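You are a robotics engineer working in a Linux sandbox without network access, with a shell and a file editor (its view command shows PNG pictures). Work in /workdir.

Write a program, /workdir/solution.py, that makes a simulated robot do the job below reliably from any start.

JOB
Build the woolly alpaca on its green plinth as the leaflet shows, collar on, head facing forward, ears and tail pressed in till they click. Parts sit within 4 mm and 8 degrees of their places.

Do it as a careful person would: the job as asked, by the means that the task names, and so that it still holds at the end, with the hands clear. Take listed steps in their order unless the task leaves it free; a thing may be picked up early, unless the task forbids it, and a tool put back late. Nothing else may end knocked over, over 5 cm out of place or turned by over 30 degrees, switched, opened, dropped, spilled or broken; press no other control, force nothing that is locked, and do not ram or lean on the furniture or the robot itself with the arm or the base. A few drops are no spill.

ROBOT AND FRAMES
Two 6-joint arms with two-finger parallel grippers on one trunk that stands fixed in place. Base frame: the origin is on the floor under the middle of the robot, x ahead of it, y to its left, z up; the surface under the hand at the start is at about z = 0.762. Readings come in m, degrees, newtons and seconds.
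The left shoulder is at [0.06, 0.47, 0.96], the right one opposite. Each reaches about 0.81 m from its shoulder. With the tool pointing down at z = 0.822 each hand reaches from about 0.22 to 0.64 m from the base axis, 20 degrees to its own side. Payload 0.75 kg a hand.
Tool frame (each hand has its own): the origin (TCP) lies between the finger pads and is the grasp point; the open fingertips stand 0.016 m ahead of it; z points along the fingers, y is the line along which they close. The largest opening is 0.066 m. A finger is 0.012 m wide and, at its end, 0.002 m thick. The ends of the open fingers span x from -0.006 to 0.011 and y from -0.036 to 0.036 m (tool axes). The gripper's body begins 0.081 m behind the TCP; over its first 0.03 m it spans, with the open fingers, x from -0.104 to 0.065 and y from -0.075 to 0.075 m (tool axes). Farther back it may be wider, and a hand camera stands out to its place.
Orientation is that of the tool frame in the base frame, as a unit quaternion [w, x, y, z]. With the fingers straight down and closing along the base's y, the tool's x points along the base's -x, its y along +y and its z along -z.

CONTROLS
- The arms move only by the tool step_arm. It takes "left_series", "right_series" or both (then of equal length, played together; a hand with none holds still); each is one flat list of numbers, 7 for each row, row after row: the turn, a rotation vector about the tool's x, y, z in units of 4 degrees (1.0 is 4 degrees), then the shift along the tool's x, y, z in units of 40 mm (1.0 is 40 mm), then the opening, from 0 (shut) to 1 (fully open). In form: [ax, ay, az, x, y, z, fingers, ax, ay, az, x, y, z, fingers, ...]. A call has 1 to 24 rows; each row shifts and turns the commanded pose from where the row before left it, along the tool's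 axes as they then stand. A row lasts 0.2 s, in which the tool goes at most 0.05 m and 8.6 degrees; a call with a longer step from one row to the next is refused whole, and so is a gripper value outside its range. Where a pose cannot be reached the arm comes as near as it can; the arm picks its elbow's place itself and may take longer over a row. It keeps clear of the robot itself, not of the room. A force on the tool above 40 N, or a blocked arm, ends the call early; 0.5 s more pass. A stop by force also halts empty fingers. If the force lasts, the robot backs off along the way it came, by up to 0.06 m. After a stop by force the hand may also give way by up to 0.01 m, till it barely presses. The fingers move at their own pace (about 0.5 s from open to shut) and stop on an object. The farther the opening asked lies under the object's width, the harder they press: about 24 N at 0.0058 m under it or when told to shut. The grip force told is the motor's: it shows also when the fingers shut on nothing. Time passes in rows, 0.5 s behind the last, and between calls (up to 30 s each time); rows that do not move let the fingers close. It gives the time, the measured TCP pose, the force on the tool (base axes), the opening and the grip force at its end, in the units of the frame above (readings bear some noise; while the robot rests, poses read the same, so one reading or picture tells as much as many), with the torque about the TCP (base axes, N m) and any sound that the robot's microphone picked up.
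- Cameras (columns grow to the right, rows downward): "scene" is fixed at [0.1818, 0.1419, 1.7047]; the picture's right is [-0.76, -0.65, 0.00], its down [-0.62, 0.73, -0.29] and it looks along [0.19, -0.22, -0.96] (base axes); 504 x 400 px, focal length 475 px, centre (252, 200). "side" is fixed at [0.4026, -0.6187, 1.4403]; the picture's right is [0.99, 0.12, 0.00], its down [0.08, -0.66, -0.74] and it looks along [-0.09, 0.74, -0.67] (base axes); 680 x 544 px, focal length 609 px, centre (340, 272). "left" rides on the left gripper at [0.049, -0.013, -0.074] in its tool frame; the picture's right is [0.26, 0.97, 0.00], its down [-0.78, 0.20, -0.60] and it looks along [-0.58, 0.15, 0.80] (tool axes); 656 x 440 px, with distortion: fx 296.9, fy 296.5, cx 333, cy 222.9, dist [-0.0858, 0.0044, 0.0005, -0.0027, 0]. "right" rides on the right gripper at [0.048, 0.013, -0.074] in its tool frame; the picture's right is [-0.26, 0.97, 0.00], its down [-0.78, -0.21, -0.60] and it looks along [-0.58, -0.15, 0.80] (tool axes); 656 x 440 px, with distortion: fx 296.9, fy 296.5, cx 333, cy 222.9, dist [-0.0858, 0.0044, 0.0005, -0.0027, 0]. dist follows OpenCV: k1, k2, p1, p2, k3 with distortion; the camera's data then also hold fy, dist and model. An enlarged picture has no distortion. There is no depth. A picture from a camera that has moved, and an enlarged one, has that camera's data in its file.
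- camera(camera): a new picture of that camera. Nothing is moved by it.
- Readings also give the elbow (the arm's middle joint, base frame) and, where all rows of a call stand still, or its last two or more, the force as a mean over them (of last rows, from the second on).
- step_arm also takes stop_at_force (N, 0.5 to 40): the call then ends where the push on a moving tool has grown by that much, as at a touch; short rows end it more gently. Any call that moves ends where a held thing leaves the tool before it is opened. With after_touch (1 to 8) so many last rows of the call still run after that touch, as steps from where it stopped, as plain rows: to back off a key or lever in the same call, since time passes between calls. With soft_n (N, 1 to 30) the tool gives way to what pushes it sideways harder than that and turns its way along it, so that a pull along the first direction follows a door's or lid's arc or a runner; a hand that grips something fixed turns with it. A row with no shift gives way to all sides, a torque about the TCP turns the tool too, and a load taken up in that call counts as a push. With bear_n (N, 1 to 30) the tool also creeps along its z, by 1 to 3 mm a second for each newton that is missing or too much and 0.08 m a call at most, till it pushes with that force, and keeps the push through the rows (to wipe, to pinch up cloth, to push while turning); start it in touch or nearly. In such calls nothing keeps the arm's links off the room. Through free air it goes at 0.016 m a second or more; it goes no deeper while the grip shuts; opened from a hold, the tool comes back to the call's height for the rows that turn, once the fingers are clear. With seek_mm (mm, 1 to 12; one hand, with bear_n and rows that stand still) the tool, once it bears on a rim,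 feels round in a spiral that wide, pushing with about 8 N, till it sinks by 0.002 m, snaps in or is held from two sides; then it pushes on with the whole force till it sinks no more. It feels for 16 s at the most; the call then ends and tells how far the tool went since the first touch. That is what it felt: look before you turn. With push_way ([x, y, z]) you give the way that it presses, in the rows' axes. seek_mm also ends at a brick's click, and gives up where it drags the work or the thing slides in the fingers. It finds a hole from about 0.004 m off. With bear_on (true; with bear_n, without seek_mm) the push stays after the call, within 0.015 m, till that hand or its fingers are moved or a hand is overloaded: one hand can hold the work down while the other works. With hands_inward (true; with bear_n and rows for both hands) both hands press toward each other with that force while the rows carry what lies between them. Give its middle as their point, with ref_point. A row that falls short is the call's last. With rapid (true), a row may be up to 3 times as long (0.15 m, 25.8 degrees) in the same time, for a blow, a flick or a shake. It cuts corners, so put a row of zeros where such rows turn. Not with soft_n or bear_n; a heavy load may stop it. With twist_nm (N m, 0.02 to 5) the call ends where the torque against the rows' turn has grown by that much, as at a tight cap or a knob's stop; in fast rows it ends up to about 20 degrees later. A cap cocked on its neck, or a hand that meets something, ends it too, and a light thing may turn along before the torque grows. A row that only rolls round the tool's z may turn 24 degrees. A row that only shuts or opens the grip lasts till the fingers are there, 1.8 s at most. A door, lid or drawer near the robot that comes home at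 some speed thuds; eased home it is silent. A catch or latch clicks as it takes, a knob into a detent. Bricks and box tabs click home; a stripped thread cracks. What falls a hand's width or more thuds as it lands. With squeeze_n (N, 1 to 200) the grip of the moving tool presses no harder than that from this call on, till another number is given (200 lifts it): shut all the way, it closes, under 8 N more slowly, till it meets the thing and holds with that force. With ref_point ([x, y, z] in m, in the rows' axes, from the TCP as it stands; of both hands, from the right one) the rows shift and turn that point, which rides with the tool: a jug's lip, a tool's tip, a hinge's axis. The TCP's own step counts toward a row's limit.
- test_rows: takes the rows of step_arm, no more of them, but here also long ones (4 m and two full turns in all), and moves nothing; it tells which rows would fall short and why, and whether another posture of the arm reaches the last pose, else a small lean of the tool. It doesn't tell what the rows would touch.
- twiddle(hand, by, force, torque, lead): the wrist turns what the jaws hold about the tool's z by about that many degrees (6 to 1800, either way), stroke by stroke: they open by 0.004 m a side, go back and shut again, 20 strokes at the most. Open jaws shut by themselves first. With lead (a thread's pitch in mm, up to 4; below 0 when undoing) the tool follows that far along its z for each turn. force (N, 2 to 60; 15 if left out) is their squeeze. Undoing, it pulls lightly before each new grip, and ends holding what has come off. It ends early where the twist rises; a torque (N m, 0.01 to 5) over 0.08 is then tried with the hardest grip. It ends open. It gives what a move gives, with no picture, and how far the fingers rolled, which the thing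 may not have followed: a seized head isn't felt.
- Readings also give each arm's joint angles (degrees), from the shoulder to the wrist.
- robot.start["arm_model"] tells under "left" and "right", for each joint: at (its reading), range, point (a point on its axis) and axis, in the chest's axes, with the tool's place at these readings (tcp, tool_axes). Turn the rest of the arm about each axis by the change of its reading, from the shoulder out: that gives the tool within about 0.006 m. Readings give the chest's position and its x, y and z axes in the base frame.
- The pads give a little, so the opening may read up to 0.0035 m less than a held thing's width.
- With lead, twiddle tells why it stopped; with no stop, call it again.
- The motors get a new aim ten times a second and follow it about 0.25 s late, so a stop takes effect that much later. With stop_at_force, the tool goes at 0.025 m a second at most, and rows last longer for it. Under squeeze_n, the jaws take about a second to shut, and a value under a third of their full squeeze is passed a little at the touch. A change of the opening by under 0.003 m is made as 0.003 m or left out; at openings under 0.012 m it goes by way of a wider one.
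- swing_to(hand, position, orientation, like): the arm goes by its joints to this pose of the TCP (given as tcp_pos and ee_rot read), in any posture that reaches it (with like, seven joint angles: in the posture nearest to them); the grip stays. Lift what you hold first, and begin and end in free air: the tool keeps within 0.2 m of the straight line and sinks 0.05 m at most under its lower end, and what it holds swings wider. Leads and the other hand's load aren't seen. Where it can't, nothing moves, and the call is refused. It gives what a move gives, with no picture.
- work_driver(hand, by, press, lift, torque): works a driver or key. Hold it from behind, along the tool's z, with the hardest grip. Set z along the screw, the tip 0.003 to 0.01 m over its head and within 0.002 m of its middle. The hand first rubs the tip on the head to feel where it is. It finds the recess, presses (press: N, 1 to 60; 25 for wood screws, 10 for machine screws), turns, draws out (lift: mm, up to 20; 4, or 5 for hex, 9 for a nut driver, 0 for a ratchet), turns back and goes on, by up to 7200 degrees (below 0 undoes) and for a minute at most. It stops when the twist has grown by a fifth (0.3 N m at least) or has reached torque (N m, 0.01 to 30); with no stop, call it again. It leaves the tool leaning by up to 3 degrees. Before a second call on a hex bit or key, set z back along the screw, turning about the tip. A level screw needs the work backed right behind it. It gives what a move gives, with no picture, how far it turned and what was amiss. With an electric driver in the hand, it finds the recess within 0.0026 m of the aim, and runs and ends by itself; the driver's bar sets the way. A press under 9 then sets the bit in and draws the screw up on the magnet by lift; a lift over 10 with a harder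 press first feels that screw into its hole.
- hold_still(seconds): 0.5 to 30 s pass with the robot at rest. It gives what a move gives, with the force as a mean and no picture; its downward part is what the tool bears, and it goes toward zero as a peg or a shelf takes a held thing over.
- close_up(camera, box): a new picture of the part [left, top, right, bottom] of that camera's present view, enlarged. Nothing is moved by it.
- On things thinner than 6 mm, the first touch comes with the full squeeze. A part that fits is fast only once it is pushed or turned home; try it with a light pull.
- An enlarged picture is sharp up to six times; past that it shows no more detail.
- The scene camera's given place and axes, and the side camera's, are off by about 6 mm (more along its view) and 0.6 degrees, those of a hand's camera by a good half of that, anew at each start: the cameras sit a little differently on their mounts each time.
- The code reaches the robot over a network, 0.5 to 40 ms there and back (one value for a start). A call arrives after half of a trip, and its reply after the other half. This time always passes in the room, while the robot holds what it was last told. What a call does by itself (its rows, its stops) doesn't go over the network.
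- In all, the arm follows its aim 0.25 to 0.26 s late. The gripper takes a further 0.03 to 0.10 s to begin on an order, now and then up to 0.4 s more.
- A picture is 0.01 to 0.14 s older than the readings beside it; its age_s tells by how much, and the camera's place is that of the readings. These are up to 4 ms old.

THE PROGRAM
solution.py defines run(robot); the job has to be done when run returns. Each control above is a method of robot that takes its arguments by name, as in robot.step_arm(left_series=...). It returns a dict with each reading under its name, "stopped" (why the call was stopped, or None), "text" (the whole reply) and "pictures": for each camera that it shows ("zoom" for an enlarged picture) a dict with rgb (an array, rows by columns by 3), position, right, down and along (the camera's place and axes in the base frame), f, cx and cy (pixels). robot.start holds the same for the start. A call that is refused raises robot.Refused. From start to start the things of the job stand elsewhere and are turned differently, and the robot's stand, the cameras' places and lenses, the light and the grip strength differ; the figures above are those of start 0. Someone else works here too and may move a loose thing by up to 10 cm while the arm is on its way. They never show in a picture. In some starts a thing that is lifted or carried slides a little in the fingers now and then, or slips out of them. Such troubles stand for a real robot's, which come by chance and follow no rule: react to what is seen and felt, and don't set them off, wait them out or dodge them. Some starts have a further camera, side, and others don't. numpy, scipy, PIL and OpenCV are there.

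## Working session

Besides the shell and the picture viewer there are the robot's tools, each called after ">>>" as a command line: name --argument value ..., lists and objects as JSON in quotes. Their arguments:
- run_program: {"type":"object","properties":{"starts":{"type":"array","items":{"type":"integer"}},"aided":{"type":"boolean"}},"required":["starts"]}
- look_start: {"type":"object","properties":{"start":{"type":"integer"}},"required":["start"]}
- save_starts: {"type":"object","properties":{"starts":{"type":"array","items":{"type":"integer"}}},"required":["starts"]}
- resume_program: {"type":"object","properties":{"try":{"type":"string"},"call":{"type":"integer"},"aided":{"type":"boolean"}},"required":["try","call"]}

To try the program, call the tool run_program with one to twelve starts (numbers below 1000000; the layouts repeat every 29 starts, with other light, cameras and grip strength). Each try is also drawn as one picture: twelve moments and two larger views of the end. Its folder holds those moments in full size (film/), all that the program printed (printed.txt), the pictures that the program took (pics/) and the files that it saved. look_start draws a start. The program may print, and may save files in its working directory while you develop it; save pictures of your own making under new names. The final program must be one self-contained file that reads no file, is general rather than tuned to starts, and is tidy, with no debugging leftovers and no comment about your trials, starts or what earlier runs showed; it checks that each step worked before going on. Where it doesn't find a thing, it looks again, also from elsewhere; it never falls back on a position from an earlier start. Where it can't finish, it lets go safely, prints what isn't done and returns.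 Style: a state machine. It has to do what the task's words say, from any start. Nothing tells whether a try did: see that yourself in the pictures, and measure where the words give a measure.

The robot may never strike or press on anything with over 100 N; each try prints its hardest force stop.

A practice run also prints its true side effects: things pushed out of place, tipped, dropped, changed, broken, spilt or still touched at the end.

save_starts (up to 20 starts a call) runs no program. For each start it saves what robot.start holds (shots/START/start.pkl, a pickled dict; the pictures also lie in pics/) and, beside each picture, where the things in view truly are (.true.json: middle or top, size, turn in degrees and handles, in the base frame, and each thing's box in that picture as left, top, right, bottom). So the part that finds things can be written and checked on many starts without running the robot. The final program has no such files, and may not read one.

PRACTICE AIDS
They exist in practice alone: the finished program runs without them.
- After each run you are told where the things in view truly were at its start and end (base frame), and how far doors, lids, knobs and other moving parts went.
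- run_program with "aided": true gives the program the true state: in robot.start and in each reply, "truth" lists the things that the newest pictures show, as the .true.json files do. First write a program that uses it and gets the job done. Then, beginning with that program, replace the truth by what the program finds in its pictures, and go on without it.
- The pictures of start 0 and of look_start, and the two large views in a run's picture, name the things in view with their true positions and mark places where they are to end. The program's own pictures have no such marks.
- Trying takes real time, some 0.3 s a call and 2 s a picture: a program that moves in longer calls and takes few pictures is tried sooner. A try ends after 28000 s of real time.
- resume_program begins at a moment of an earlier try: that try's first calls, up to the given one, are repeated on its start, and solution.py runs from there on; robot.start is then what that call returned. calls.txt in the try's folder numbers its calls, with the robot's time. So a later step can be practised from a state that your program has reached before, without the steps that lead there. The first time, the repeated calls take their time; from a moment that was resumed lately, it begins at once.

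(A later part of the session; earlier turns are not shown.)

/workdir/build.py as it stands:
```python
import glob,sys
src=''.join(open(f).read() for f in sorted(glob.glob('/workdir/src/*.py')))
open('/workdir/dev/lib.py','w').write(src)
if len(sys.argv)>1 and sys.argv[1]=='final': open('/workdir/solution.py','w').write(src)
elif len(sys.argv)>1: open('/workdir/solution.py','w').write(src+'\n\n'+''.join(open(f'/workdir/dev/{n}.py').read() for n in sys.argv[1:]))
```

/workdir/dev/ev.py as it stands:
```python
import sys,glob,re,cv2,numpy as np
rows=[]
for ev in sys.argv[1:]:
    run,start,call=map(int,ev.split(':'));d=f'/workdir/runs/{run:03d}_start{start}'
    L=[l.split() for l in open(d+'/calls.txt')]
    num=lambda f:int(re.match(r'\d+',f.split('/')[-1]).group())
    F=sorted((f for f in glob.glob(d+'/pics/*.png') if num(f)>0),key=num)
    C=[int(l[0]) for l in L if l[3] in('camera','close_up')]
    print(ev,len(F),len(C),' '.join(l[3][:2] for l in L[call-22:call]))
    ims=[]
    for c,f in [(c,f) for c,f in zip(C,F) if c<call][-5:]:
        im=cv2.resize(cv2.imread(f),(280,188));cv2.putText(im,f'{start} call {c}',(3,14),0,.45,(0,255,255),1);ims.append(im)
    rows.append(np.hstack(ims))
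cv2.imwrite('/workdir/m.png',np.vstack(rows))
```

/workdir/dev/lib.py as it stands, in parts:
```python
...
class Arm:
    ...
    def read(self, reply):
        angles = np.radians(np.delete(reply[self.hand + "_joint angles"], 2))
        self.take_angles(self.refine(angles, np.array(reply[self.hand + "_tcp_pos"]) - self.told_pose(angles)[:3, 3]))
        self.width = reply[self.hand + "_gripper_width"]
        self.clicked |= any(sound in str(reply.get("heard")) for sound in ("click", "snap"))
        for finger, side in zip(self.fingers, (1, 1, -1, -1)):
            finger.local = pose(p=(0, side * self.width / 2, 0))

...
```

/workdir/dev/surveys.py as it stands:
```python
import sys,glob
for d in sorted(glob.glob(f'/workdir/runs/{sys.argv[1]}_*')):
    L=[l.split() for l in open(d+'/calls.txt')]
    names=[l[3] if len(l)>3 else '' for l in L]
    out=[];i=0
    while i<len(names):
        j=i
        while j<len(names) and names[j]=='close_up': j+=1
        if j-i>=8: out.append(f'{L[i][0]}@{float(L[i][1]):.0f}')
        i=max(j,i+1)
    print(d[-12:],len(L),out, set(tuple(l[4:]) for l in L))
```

View /workdir/m1.png

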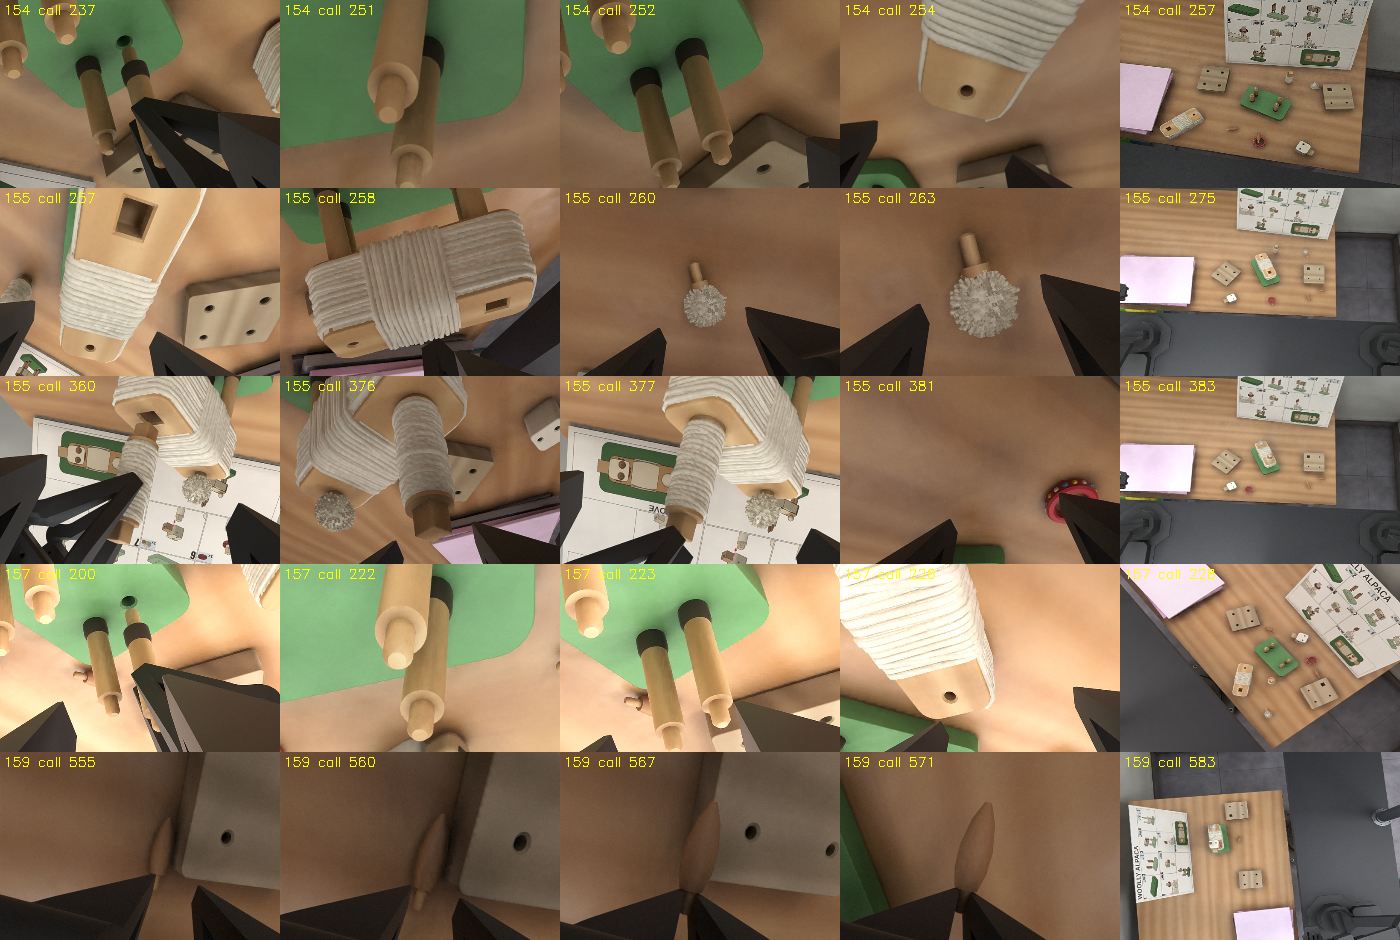

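View /workdir/m.png

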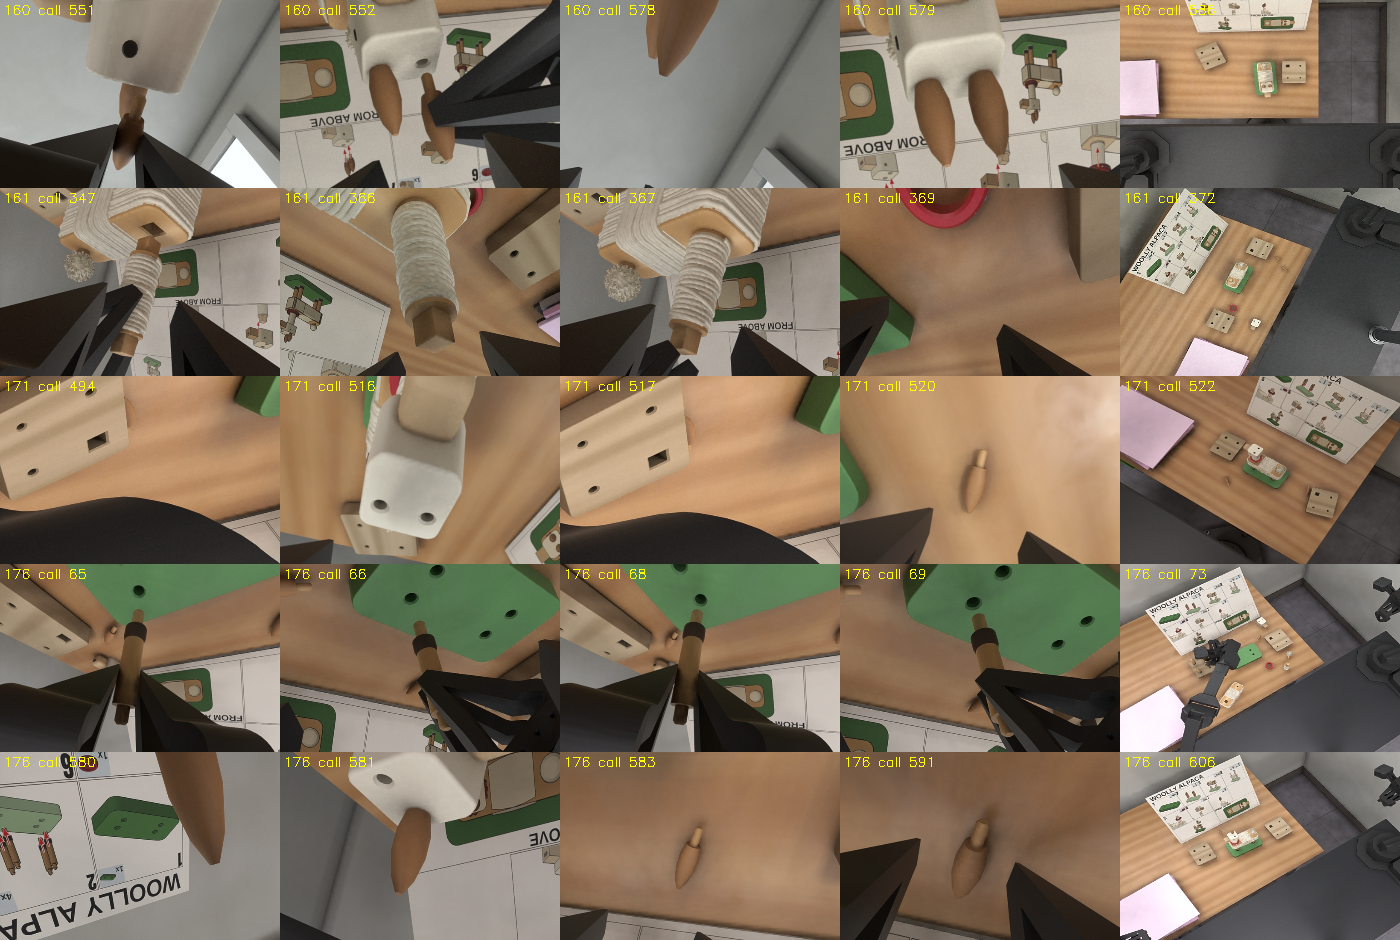

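>>> run_program --starts '[179,180,181,182,183,184,185,186]'

```text
start 179: the program ran to its end; ended at 679 s after 621 calls; force stops 0; side effects: none; picture: runs/036_start179/film.png
truly, at the start (base frame, m): alpaca plinth middle [0.474, -0.029, 0.773], turned 43.0 degrees; alpaca leg middle [0.374, 0.197, 0.811], turned -92.0 degrees; alpaca leg middle [0.428, 0.195, 0.811], turned -92.0 degrees; alpaca leg middle [0.372, 0.149, 0.811], turned -92.0 degrees; alpaca leg middle [0.426, 0.147, 0.811], turned -92.0 degrees; alpaca body middle [0.26, -0.07, 0.786], turned 93.0 degrees; alpaca neck middle [0.289, 0.024, 0.803], turned -89.0 degrees; beaded collar middle [0.356, -0.03, 0.767], turned -91.0 degrees; alpaca head middle [0.327, -0.106, 0.778], turned 103.0 degrees; alpaca ear middle [0.489, 0.15, 0.768], turned 66.0 degrees; alpaca ear middle [0.537, -0.159, 0.768], turned -174.0 degrees; pompom tail middle [0.359, -0.209, 0.771], turned -122.0 degrees; leg rack middle [0.4, 0.172, 0.774], turned -92.0 degrees; folder middle [0.345, 0.479, 0.81], turned -88.0 degrees; folder middle [0.345, 0.483, 0.8], turned -93.0 degrees; parts rack middle [0.43, -0.213, 0.774], turned -93.0 degrees
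truly, at the end (base frame, m): alpaca plinth middle [0.474, -0.029, 0.773], turned 42.0 degrees; alpaca leg middle [0.436, -0.047, 0.809], turned 44.0 degrees; alpaca leg middle [0.453, -0.066, 0.809], turned 42.0 degrees; alpaca leg middle [0.512, -0.012, 0.809], turned -90.0 degrees; alpaca leg middle [0.495, 0.007, 0.809], turned 28.0 degrees; alpaca body middle [0.474, -0.029, 0.86], turned -137.0 degrees; alpaca neck middle [0.445, -0.056, 0.91], turned 43.0 degrees; beaded collar middle [0.444, -0.056, 0.887], turned -95.0 degrees; alpaca head middle [0.436, -0.064, 0.954], turned -136.0 degrees; alpaca ear middle [0.453, -0.061, 0.98], turned 126.0 degrees; alpaca ear middle [0.44, -0.047, 0.98], turned -148.0 degrees; pompom tail middle [0.508, 0.002, 0.89], turned 166.0 degrees; folder middle [0.345, 0.479, 0.81], turned -88.0 degrees; folder middle [0.345, 0.483, 0.8], turned -93.0 degrees; folder middle [0.345, 0.501, 0.79], turned -85.0 degrees; folder middle [0.345, 0.491, 0.778], turned -92.0 degrees

start 180: the program ran to its end; ended at 741 s after 728 calls; force stops 0; side effects: none; picture: runs/036_start180/film.png
truly, at the start (base frame, m): alpaca plinth middle [0.479, -0.081, 0.773], turned 0.0 degrees; alpaca leg middle [0.405, 0.153, 0.811], turned -76.0 degrees; alpaca leg middle [0.457, 0.166, 0.811], turned -76.0 degrees; alpaca leg middle [0.417, 0.106, 0.811], turned -76.0 degrees; alpaca leg middle [0.469, 0.12, 0.811], turned -76.0 degrees; alpaca body middle [0.292, 0.071, 0.786], turned -84.0 degrees; alpaca neck middle [0.339, -0.158, 0.803], turned -156.0 degrees; beaded collar middle [0.566, -0.174, 0.767], turned 51.0 degrees; alpaca head middle [0.276, -0.233, 0.778], turned 79.0 degrees; alpaca ear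 middle [0.4, -0.207, 0.768], turned 12.0 degrees; alpaca ear middle [0.465, -0.252, 0.768], turned 59.0 degrees; pompom tail middle [0.527, 0.009, 0.771], turned -24.0 degrees; leg rack middle [0.437, 0.136, 0.774], turned -76.0 degrees; parts rack middle [0.398, -0.265, 0.774], turned -92.0 degrees; woolly alpaca leaflet middle [0.725, -0.032, 0.895], turned -86.0 degrees; folder middle [0.345, 0.429, 0.81], turned -88.0 degrees
truly, at the end (base frame, m): alpaca plinth middle [0.48, -0.083, 0.773], turned -1.0 degrees; alpaca leg middle [0.439, -0.095, 0.809], turned 39.0 degrees; alpaca leg middle [0.52, -0.07, 0.809], turned 16.0 degrees; alpaca leg middle [0.519, -0.096, 0.809], turned -73.0 degrees; alpaca leg middle [0.44, -0.069, 0.809], turned -4.0 degrees; alpaca body middle [0.48, -0.083, 0.86], turned 179.0 degrees; alpaca neck middle [0.44, -0.082, 0.91], turned 179.0 degrees; beaded collar middle [0.44, -0.082, 0.887], turned 52.0 degrees; alpaca head middle [0.428, -0.082, 0.954], turned 180.0 degrees; alpaca ear middle [0.443, -0.073, 0.98], turned -146.0 degrees; alpaca ear middle [0.443, -0.092, 0.98], turned -161.0 degrees; pompom tail middle [0.526, -0.083, 0.89], turned 122.0 degrees; paste tub lid middle [0.36, 0.702, 0.908], turned -90.0 degrees; folder middle [0.345, 0.429, 0.81], turned -88.0 degrees; folder middle [0.345, 0.433, 0.8], turned -93.0 degrees; folder middle [0.345, 0.451, 0.79], turned -85.0 degrees

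start 181: the program ran to its end; ended at 597 s after 545 calls; force stops 0; side effects: none; picture: runs/036_start181/film.png
truly, at the start (base frame, m): alpaca plinth middle [0.433, 0.013, 0.773], turned -91.0 degrees; alpaca leg middle [0.442, 0.235, 0.811], turned -120.0 degrees; alpaca leg middle [0.489, 0.208, 0.811], turned -120.0 degrees; alpaca leg middle [0.418, 0.193, 0.811], turned -120.0 degrees; alpaca leg middle [0.465, 0.166, 0.811], turned -120.0 degrees; alpaca body middle [0.281, 0.087, 0.786], turned -114.0 degrees; alpaca neck middle [0.508, -0.036, 0.803], turned -100.0 degrees; beaded collar middle [0.5, -0.115, 0.767], turned -9.0 degrees; alpaca head middle [0.345, -0.064, 0.778], turned 172.0 degrees; alpaca ear middle [0.327, -0.146, 0.768], turned 45.0 degrees; alpaca ear middle [0.328, -0.239, 0.768], turned -143.0 degrees; pompom tail middle [0.345, -0.195, 0.776], turned -168.0 degrees; parts rack middle [0.415, -0.2, 0.774], turned -90.0 degrees; leg rack middle [0.454, 0.2, 0.774], turned -120.0 degrees; folder middle [0.345, 0.479, 0.81], turned -88.0 degrees; folder middle [0.345, 0.483, 0.8], turned -93.0 degrees
truly, at the end (base frame, m): alpaca plinth middle [0.434, 0.011, 0.773], turned -90.0 degrees; alpaca leg middle [0.447, 0.051, 0.809], turned -137.0 degrees; alpaca leg middle [0.447, -0.029, 0.809], turned -30.0 degrees; alpaca leg middle [0.421, 0.051, 0.809], turned 15.0 degrees; alpaca leg middle [0.421, -0.029, 0.809], turned 1.0 degrees; alpaca body middle [0.434, 0.011, 0.86], turned 89.0 degrees; alpaca neck middle [0.434, 0.051, 0.91], turned 179.0 degrees; beaded collar middle [0.435, 0.051, 0.887], turned -25.0 degrees; alpaca head middle [0.435, 0.063, 0.954], turned 88.0 degrees; alpaca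 ear middle [0.425, 0.048, 0.98], turned -164.0 degrees; alpaca ear middle [0.444, 0.048, 0.98], turned -173.0 degrees; pompom tail middle [0.433, -0.035, 0.89], turned -138.0 degrees; folder middle [0.345, 0.479, 0.81], turned -88.0 degrees; folder middle [0.345, 0.483, 0.8], turned -93.0 degrees; folder middle [0.345, 0.501, 0.79], turned -85.0 degrees; folder middle [0.345, 0.491, 0.778], turned -92.0 degrees

start 182: the program ran to its end; ended at 654 s after 597 calls; force stops 0; side effects: none; picture: runs/036_start182/film.png
truly, at the start (base frame, m): alpaca plinth middle [0.491, -0.076, 0.773], turned -87.0 degrees; alpaca leg middle [0.372, 0.163, 0.811], turned -96.0 degrees; alpaca leg middle [0.425, 0.158, 0.811], turned -96.0 degrees; alpaca leg middle [0.367, 0.115, 0.811], turned -96.0 degrees; alpaca leg middle [0.421, 0.11, 0.811], turned -96.0 degrees; alpaca body middle [0.358, -0.026, 0.786], turned -102.0 degrees; alpaca neck middle [0.413, -0.13, 0.803], turned -16.0 degrees; beaded collar middle [0.619, -0.221, 0.767], turned -90.0 degrees; alpaca head middle [0.596, -0.028, 0.778], turned -36.0 degrees; alpaca ear middle [0.547, -0.206, 0.768], turned -41.0 degrees; alpaca ear middle [0.307, -0.257, 0.768], turned -152.0 degrees; pompom tail middle [0.343, -0.274, 0.771], turned -92.0 degrees; leg rack middle [0.396, 0.136, 0.774], turned -96.0 degrees; parts rack middle [0.465, -0.25, 0.774], turned -90.0 degrees; folder middle [0.395, 0.429, 0.81], turned -88.0 degrees; folder middle [0.395, 0.433, 0.8], turned -93.0 degrees
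truly, at the end (base frame, m): alpaca plinth middle [0.491, -0.076, 0.773], turned -88.0 degrees; alpaca leg middle [0.503, -0.036, 0.809], turned 33.0 degrees; alpaca leg middle [0.477, -0.037, 0.809], turned 45.0 degrees; alpaca leg middle [0.506, -0.116, 0.809], turned -135.0 degrees; alpaca leg middle [0.48, -0.117, 0.809], turned -129.0 degrees; alpaca body middle [0.491, -0.076, 0.86], turned -88.0 degrees; alpaca neck middle [0.493, -0.116, 0.91], turned 2.0 degrees; beaded collar middle [0.493, -0.117, 0.887], turned -109.0 degrees; alpaca head middle [0.493, -0.129, 0.954], turned -88.0 degrees; alpaca ear middle [0.502, -0.113, 0.98], turned -126.0 degrees; alpaca ear middle [0.483, -0.114, 0.98], turned -156.0 degrees; pompom tail middle [0.49, -0.03, 0.89], turned -141.0 degrees; paste tub lid middle [0.41, 0.702, 0.908], turned -90.0 degrees; folder middle [0.395, 0.429, 0.81], turned -88.0 degrees; folder middle [0.395, 0.433, 0.8], turned -93.0 degrees; folder middle [0.395, 0.451, 0.79], turned -85.0 degrees

start 183: the program ran to its end; ended at 649 s after 574 calls; force stops 0; side effects: none; picture: runs/036_start183/film.png
truly, at the start (base frame, m): alpaca plinth middle [0.401, -0.04, 0.773], turned 73.0 degrees; alpaca leg middle [0.439, 0.165, 0.811], turned -88.0 degrees; alpaca leg middle [0.492, 0.167, 0.811], turned -88.0 degrees; alpaca leg middle [0.441, 0.117, 0.811], turned -88.0 degrees; alpaca leg middle [0.494, 0.119, 0.811], turned -88.0 degrees; alpaca body middle [0.316, 0.148, 0.786], turned 136.0 degrees; alpaca neck middle [0.505, -0.1, 0.803], turned -166.0 degrees; beaded collar middle [0.257, -0.048, 0.767], turned -136.0 degrees; alpaca head middle [0.252, -0.186, 0.778], turned -113.0 degrees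; alpaca ear middle [0.516, 0.058, 0.768], turned -46.0 degrees; alpaca ear middle [0.27, -0.042, 0.779], turned 98.0 degrees; pompom tail middle [0.497, -0.192, 0.771], turned -108.0 degrees; parts rack middle [0.466, -0.262, 0.774], turned -78.0 degrees; leg rack middle [0.467, 0.142, 0.774], turned -88.0 degrees; woolly alpaca leaflet middle [0.666, -0.08, 0.895], turned -84.0 degrees; folder middle [0.345, 0.429, 0.81], turned -88.0 degrees
truly, at the end (base frame, m): alpaca plinth middle [0.4, -0.042, 0.773], turned 74.0 degrees; alpaca leg middle [0.377, -0.077, 0.809], turned 149.0 degrees; alpaca leg middle [0.424, -0.007, 0.809], turned -90.0 degrees; alpaca leg middle [0.402, -0.084, 0.809], turned 150.0 degrees; alpaca leg middle [0.399, 0.0, 0.809], turned -90.0 degrees; alpaca body middle [0.4, -0.042, 0.86], turned 74.0 degrees; alpaca neck middle [0.411, -0.003, 0.91], turned 164.0 degrees; beaded collar middle [0.41, -0.004, 0.887], turned 179.0 degrees; alpaca head middle [0.415, 0.008, 0.954], turned 73.0 degrees; alpaca ear middle [0.401, -0.004, 0.98], turned 103.0 degrees; alpaca ear middle [0.42, -0.009, 0.98], turned -146.0 degrees; pompom tail middle [0.388, -0.086, 0.89], turned -105.0 degrees; paste tub lid middle [0.36, 0.702, 0.908], turned -90.0 degrees; folder middle [0.345, 0.429, 0.81], turned -88.0 degrees; folder middle [0.345, 0.433, 0.8], turned -93.0 degrees; folder middle [0.345, 0.451, 0.79], turned -85.0 degrees

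start 184: the program ran to its end; ended at 652 s after 610 calls; force stops 0; side effects: none; picture: runs/036_start184/film.png
truly, at the start (base frame, m): alpaca plinth middle [0.421, 0.011, 0.773], turned 25.0 degrees; alpaca leg middle [0.389, 0.219, 0.811], turned -125.0 degrees; alpaca leg middle [0.434, 0.188, 0.811], turned -125.0 degrees; alpaca leg middle [0.362, 0.179, 0.811], turned -125.0 degrees; alpaca leg middle [0.406, 0.148, 0.811], turned -125.0 degrees; alpaca body middle [0.545, 0.2, 0.786], turned 93.0 degrees; alpaca neck middle [0.535, -0.03, 0.803], turned 1.0 degrees; beaded collar middle [0.27, -0.022, 0.767], turned 153.0 degrees; alpaca head middle [0.266, 0.157, 0.778], turned 118.0 degrees; alpaca ear middle [0.294, -0.179, 0.768], turned -158.0 degrees; alpaca ear middle [0.333, -0.235, 0.768], turned -91.0 degrees; pompom tail middle [0.531, -0.167, 0.771], turned -156.0 degrees; leg rack middle [0.398, 0.183, 0.774], turned -125.0 degrees; parts rack middle [0.415, -0.2, 0.774], turned -90.0 degrees; folder middle [0.345, 0.479, 0.81], turned -88.0 degrees; folder middle [0.345, 0.483, 0.8], turned -93.0 degrees
truly, at the end (base frame, m): alpaca plinth middle [0.422, 0.008, 0.773], turned 25.0 degrees; alpaca leg middle [0.391, -0.02, 0.809], turned -139.0 degrees; alpaca leg middle [0.38, 0.003, 0.809], turned -144.0 degrees; alpaca leg middle [0.452, 0.037, 0.809], turned -125.0 degrees; alpaca leg middle [0.463, 0.014, 0.809], turned -119.0 degrees; alpaca body middle [0.422, 0.009, 0.86], turned -155.0 degrees; alpaca neck middle [0.385, -0.009, 0.91], turned -65.0 degrees; beaded collar middle [0.386, -0.008, 0.887], turned 119.0 degrees; alpaca head middle [0.375, -0.014, 0.954], turned -155.0 degrees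; alpaca ear middle [0.384, 0.001, 0.98], turned -54.0 degrees; alpaca ear middle [0.392, -0.016, 0.98], turned -133.0 degrees; pompom tail middle [0.463, 0.028, 0.89], turned -117.0 degrees; folder middle [0.345, 0.479, 0.81], turned -88.0 degrees; folder middle [0.345, 0.483, 0.8], turned -93.0 degrees; folder middle [0.345, 0.501, 0.79], turned -85.0 degrees; folder middle [0.345, 0.491, 0.778], turned -92.0 degrees

start 185: the program ran to its end; ended at 646 s after 600 calls; force stops 0; side effects: none; picture: runs/036_start185/film.png
truly, at the start (base frame, m): alpaca plinth middle [0.46, -0.103, 0.773], turned -65.0 degrees; alpaca leg middle [0.456, 0.121, 0.811], turned -73.0 degrees; alpaca leg middle [0.508, 0.137, 0.811], turned -73.0 degrees; alpaca leg middle [0.47, 0.075, 0.811], turned -73.0 degrees; alpaca leg middle [0.522, 0.091, 0.811], turned -73.0 degrees; alpaca body middle [0.318, 0.198, 0.786], turned 2.0 degrees; alpaca neck middle [0.312, 0.039, 0.803], turned 174.0 degrees; beaded collar middle [0.262, -0.256, 0.767], turned -152.0 degrees; alpaca head middle [0.309, -0.154, 0.778], turned 42.0 degrees; alpaca ear middle [0.27, 0.096, 0.768], turned 89.0 degrees; alpaca ear middle [0.379, 0.019, 0.768], turned 5.0 degrees; pompom tail middle [0.311, -0.006, 0.771], turned -19.0 degrees; leg rack middle [0.489, 0.106, 0.774], turned -73.0 degrees; parts rack middle [0.415, -0.25, 0.774], turned -90.0 degrees; folder middle [0.345, 0.429, 0.81], turned -88.0 degrees; folder middle [0.345, 0.433, 0.8], turned -93.0 degrees
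truly, at the end (base frame, m): alpaca plinth middle [0.46, -0.105, 0.773], turned -65.0 degrees; alpaca leg middle [0.431, -0.074, 0.809], turned 54.0 degrees; alpaca leg middle [0.455, -0.063, 0.809], turned -6.0 degrees; alpaca leg middle [0.488, -0.136, 0.809], turned -9.0 degrees; alpaca leg middle [0.465, -0.146, 0.809], turned -107.0 degrees; alpaca body middle [0.46, -0.105, 0.86], turned -65.0 degrees; alpaca neck middle [0.477, -0.141, 0.91], turned 115.0 degrees; beaded collar middle [0.477, -0.141, 0.887], turned 101.0 degrees; alpaca head middle [0.482, -0.152, 0.954], turned -65.0 degrees; alpaca ear middle [0.484, -0.134, 0.98], turned -53.0 degrees; alpaca ear middle [0.467, -0.142, 0.98], turned 168.0 degrees; pompom tail middle [0.44, -0.063, 0.89], turned -110.0 degrees; folder middle [0.345, 0.429, 0.81], turned -88.0 degrees; folder middle [0.345, 0.433, 0.8], turned -93.0 degrees; folder middle [0.345, 0.451, 0.79], turned -85.0 degrees; folder middle [0.345, 0.441, 0.778], turned -92.0 degrees

start 186: the program ran to its end; ended at 616 s after 558 calls; force stops 0; side effects: none; picture: runs/036_start186/film.png
truly, at the start (base frame, m): alpaca plinth middle [0.427, -0.125, 0.773], turned -90.0 degrees; alpaca leg middle [0.419, 0.107, 0.811], turned -110.0 degrees; alpaca leg middle [0.47, 0.089, 0.811], turned -110.0 degrees; alpaca leg middle [0.403, 0.062, 0.811], turned -110.0 degrees; alpaca leg middle [0.453, 0.044, 0.811], turned -110.0 degrees; alpaca body middle [0.296, -0.076, 0.786], turned -136.0 degrees; alpaca neck middle [0.355, -0.19, 0.803], turned 78.0 degrees; beaded collar middle [0.519, -0.208, 0.767], turned 101.0 degrees; alpaca head middle [0.541, -0.107, 0.778], turned 118.0 degrees; alpaca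 ear middle [0.484, -0.019, 0.768], turned 115.0 degrees; alpaca ear middle [0.499, -0.26, 0.768], turned 170.0 degrees; pompom tail middle [0.27, -0.279, 0.771], turned 69.0 degrees; leg rack middle [0.436, 0.075, 0.774], turned -110.0 degrees; parts rack middle [0.453, -0.323, 0.774], turned -101.0 degrees; folder middle [0.345, 0.379, 0.81], turned -88.0 degrees; folder middle [0.345, 0.383, 0.8], turned -93.0 degrees
truly, at the end (base frame, m): alpaca plinth middle [0.427, -0.123, 0.773], turned -89.0 degrees; alpaca leg middle [0.414, -0.163, 0.809], turned 17.0 degrees; alpaca leg middle [0.413, -0.083, 0.809], turned -88.0 degrees; alpaca leg middle [0.439, -0.082, 0.809], turned -29.0 degrees; alpaca leg middle [0.44, -0.162, 0.809], turned -2.0 degrees; alpaca body middle [0.426, -0.123, 0.86], turned -89.0 degrees; alpaca neck middle [0.427, -0.163, 0.91], turned -179.0 degrees; beaded collar middle [0.427, -0.163, 0.887], turned 71.0 degrees; alpaca head middle [0.428, -0.175, 0.954], turned -88.0 degrees; alpaca ear middle [0.418, -0.16, 0.98], turned 135.0 degrees; alpaca ear middle [0.437, -0.16, 0.98], turned -144.0 degrees; pompom tail middle [0.425, -0.077, 0.89], turned -45.0 degrees; paste tub lid middle [0.36, 0.652, 0.908], turned -90.0 degrees; folder middle [0.345, 0.379, 0.81], turned -88.0 degrees; folder middle [0.345, 0.383, 0.8], turned -93.0 degrees; folder middle [0.345, 0.401, 0.79], turned -85.0 degrees
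```

```bash
cd /workdir && for d in runs/036_*; do echo $d $(cat $d/printed.txt | head -3); done; python3 dev/surveys.py 036
```

```text
runs/036_start179
runs/036_start180
runs/036_start181
runs/036_start182
runs/036_start183
runs/036_start184
runs/036_start185
runs/036_start186
036_start179 621 ['4@6'] {()}
036_start180 728 ['4@7', '541@622', '561@629', '580@635', '599@641', '618@647', '649@675'] {()}
036_start181 545 ['4@6'] {()}
036_start182 597 ['4@7', '386@466'] {()}
036_start183 574 ['4@7'] {()}
036_start184 610 ['4@6', '51@105'] {()}
036_start185 600 ['4@6', '467@528', '530@585'] {()}
036_start186 558 ['4@6'] {()}
```

```bash
cd /workdir && python3 - <<'E'
s=open('dev/tol.py').read()
new='''179:".474 -.029 .773 42|.436 -.047 .809|.453 -.066 .809|.512 -.012 .809|.495 .007 .809|.474 -.029 .86 -137|.445 -.056 .91|.444 -.056 .887|.436 -.064 .954 -136|.453 -.061 .98|.44 -.047 .98|.508 .002 .89",
180:".48 -.083 .773 -1|.439 -.095 .809|.52 -.07 .809|.519 -.096 .809|.44 -.069 .809|.48 -.083 .86 179|.44 -.082 .91|.44 -.082 .887|.428 -.082 .954 180|.443 -.073 .98|.443 -.092 .98|.526 -.083 .89",
181:".434 .011 .773 -90|.447 .051 .809|.447 -.029 .809|.421 .051 .809|.421 -.029 .809|.434 .011 .86 89|.434 .051 .91|.435 .051 .887|.435 .063 .954 88|.425 .048 .98|.444 .048 .98|.433 -.035 .89",
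182:".491 -.076 .773 -88|.503 -.036 .809|.477 -.037 .809|.506 -.116 .809|.48 -.117 .809|.491 -.076 .86 -88|.493 -.116 .91|.493 -.117 .887|.493 -.129 .954 -88|.502 -.113 .98|.483 -.114 .98|.49 -.03 .89",
183:".4 -.042 .773 74|.377 -.077 .809|.424 -.007 .809|.402 -.084 .809|.399 0 .809|.4 -.042 .86 74|.411 -.003 .91|.41 -.004 .887|.415 .008 .954 73|.401 -.004 .98|.42 -.009 .98|.388 -.086 .89",
184:".422 .008 .773 25|.391 -.02 .809|.38 .003 .809|.452 .037 .809|.463 .014 .809|.422 .009 .86 -155|.385 -.009 .91|.386 -.008 .887|.375 -.014 .954 -155|.384 .001 .98|.392 -.016 .98|.463 .028 .89",
185:".46 -.105 .773 -65|.431 -.074 .809|.455 -.063 .809|.488 -.136 .809|.465 -.146 .809|.46 -.105 .86 -65|.477 -.141 .91|.477 -.141 .887|.482 -.152 .954 -65|.484 -.134 .98|.467 -.142 .98|.44 -.063 .89",
186:".427 -.123 .773 -89|.414 -.163 .809|.413 -.083 .809|.439 -.082 .809|.44 -.162 .809|.426 -.123 .86 -89|.427 -.163 .91|.427 -.163 .887|.428 -.175 .954 -88|.418 -.16 .98|.437 -.16 .98|.425 -.077 .89",
}
W='''
open('dev/tol.py','w').write(s.replace('}\nW=',new))
E
python3 dev/tol.py | tail -8; python3 dev/ev.py 36:180:541 36:180:649 36:182:386 36:184:51 36:185:467 36:185:530
```

```text
179 worst 1.0 mm body +1 head +2 deg
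180 worst 1.0 mm body +0 head +1 deg
181 worst 1.0 mm body -1 head -2 deg
182 worst 1.2 mm body +0 head +0 deg
183 worst 1.1 mm body +0 head -1 deg
184 worst 1.2 mm body +0 head +0 deg
185 worst 0.8 mm body +0 head +0 deg
186 worst 1.2 mm body +0 head +1 deg
36:180:541 218 218 cl st cl st st cl st st st st st st st cl st st st st st st ca cl
36:180:649 218 218 cl cl cl st st cl st st st st st st st st st st st cl st st ca cl
36:182:386 148 148 st st st st st st cl cl st cl st st st cl st st st st st st ca cl
36:184:51 145 145 st ca st ca st ca st ca st ca st st cl st st cl st st st st ca cl
36:185:467 155 155 st cl cl st st st st st st st st st st st cl cl st cl st st ca cl
36:185:530 155 155 st st st st st st st st st st st st st st st cl cl st st st ca cl
```

View /workdir/m.png

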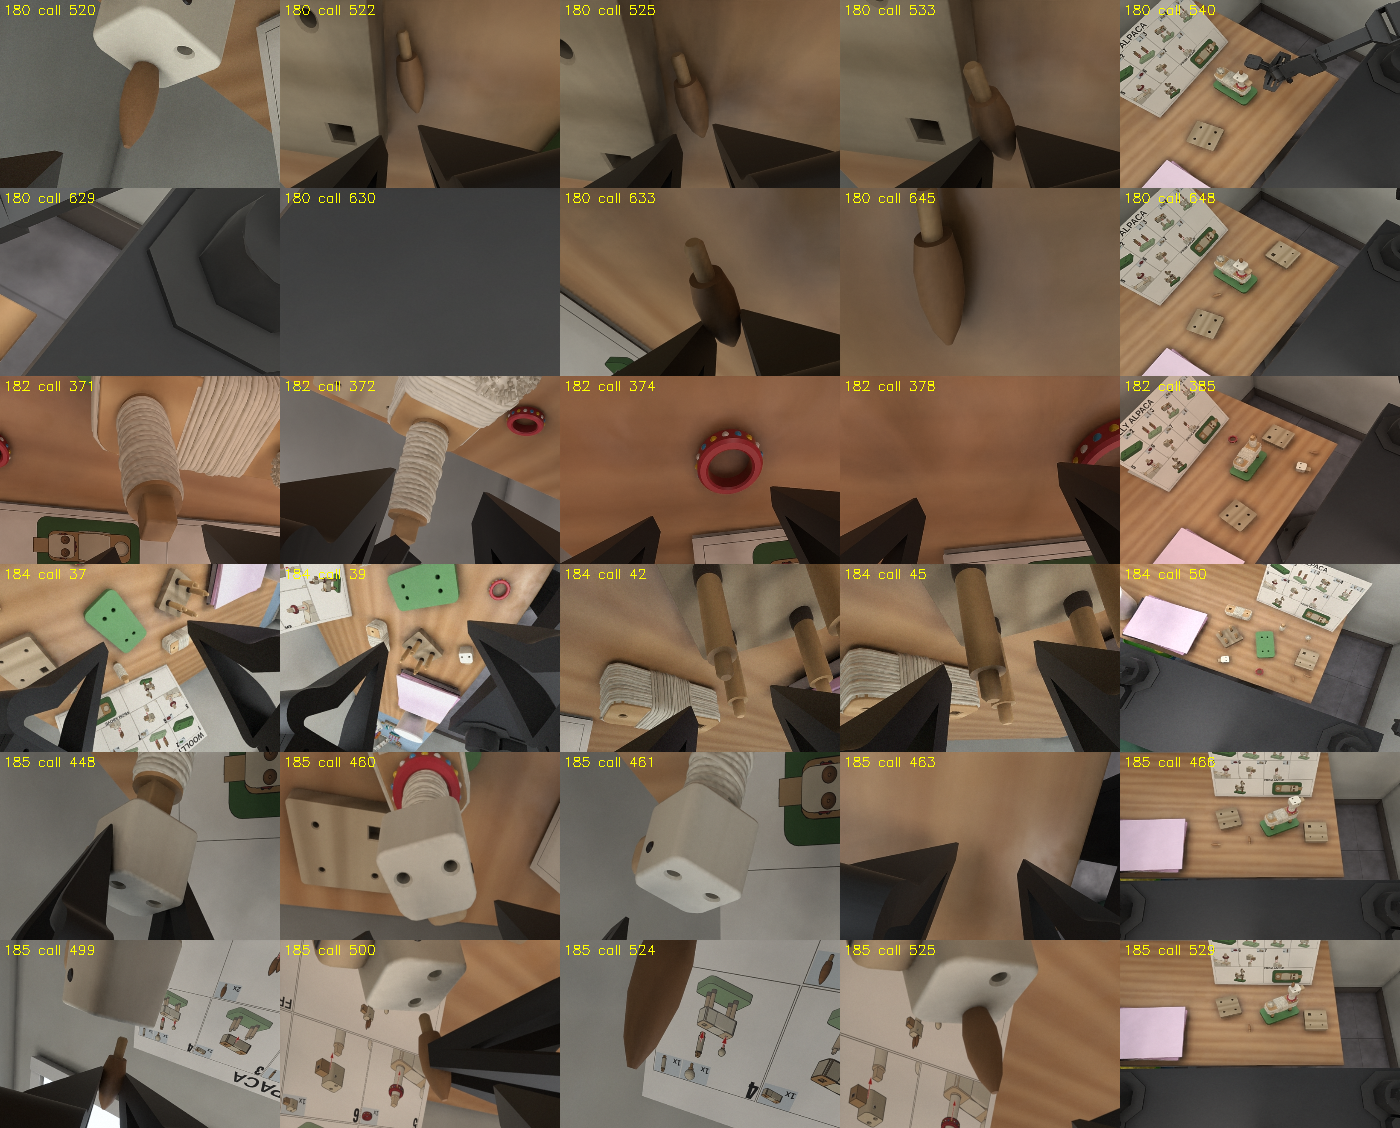

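```bash
cd /workdir && python3 build.py tools
```

```text
(no output)
```

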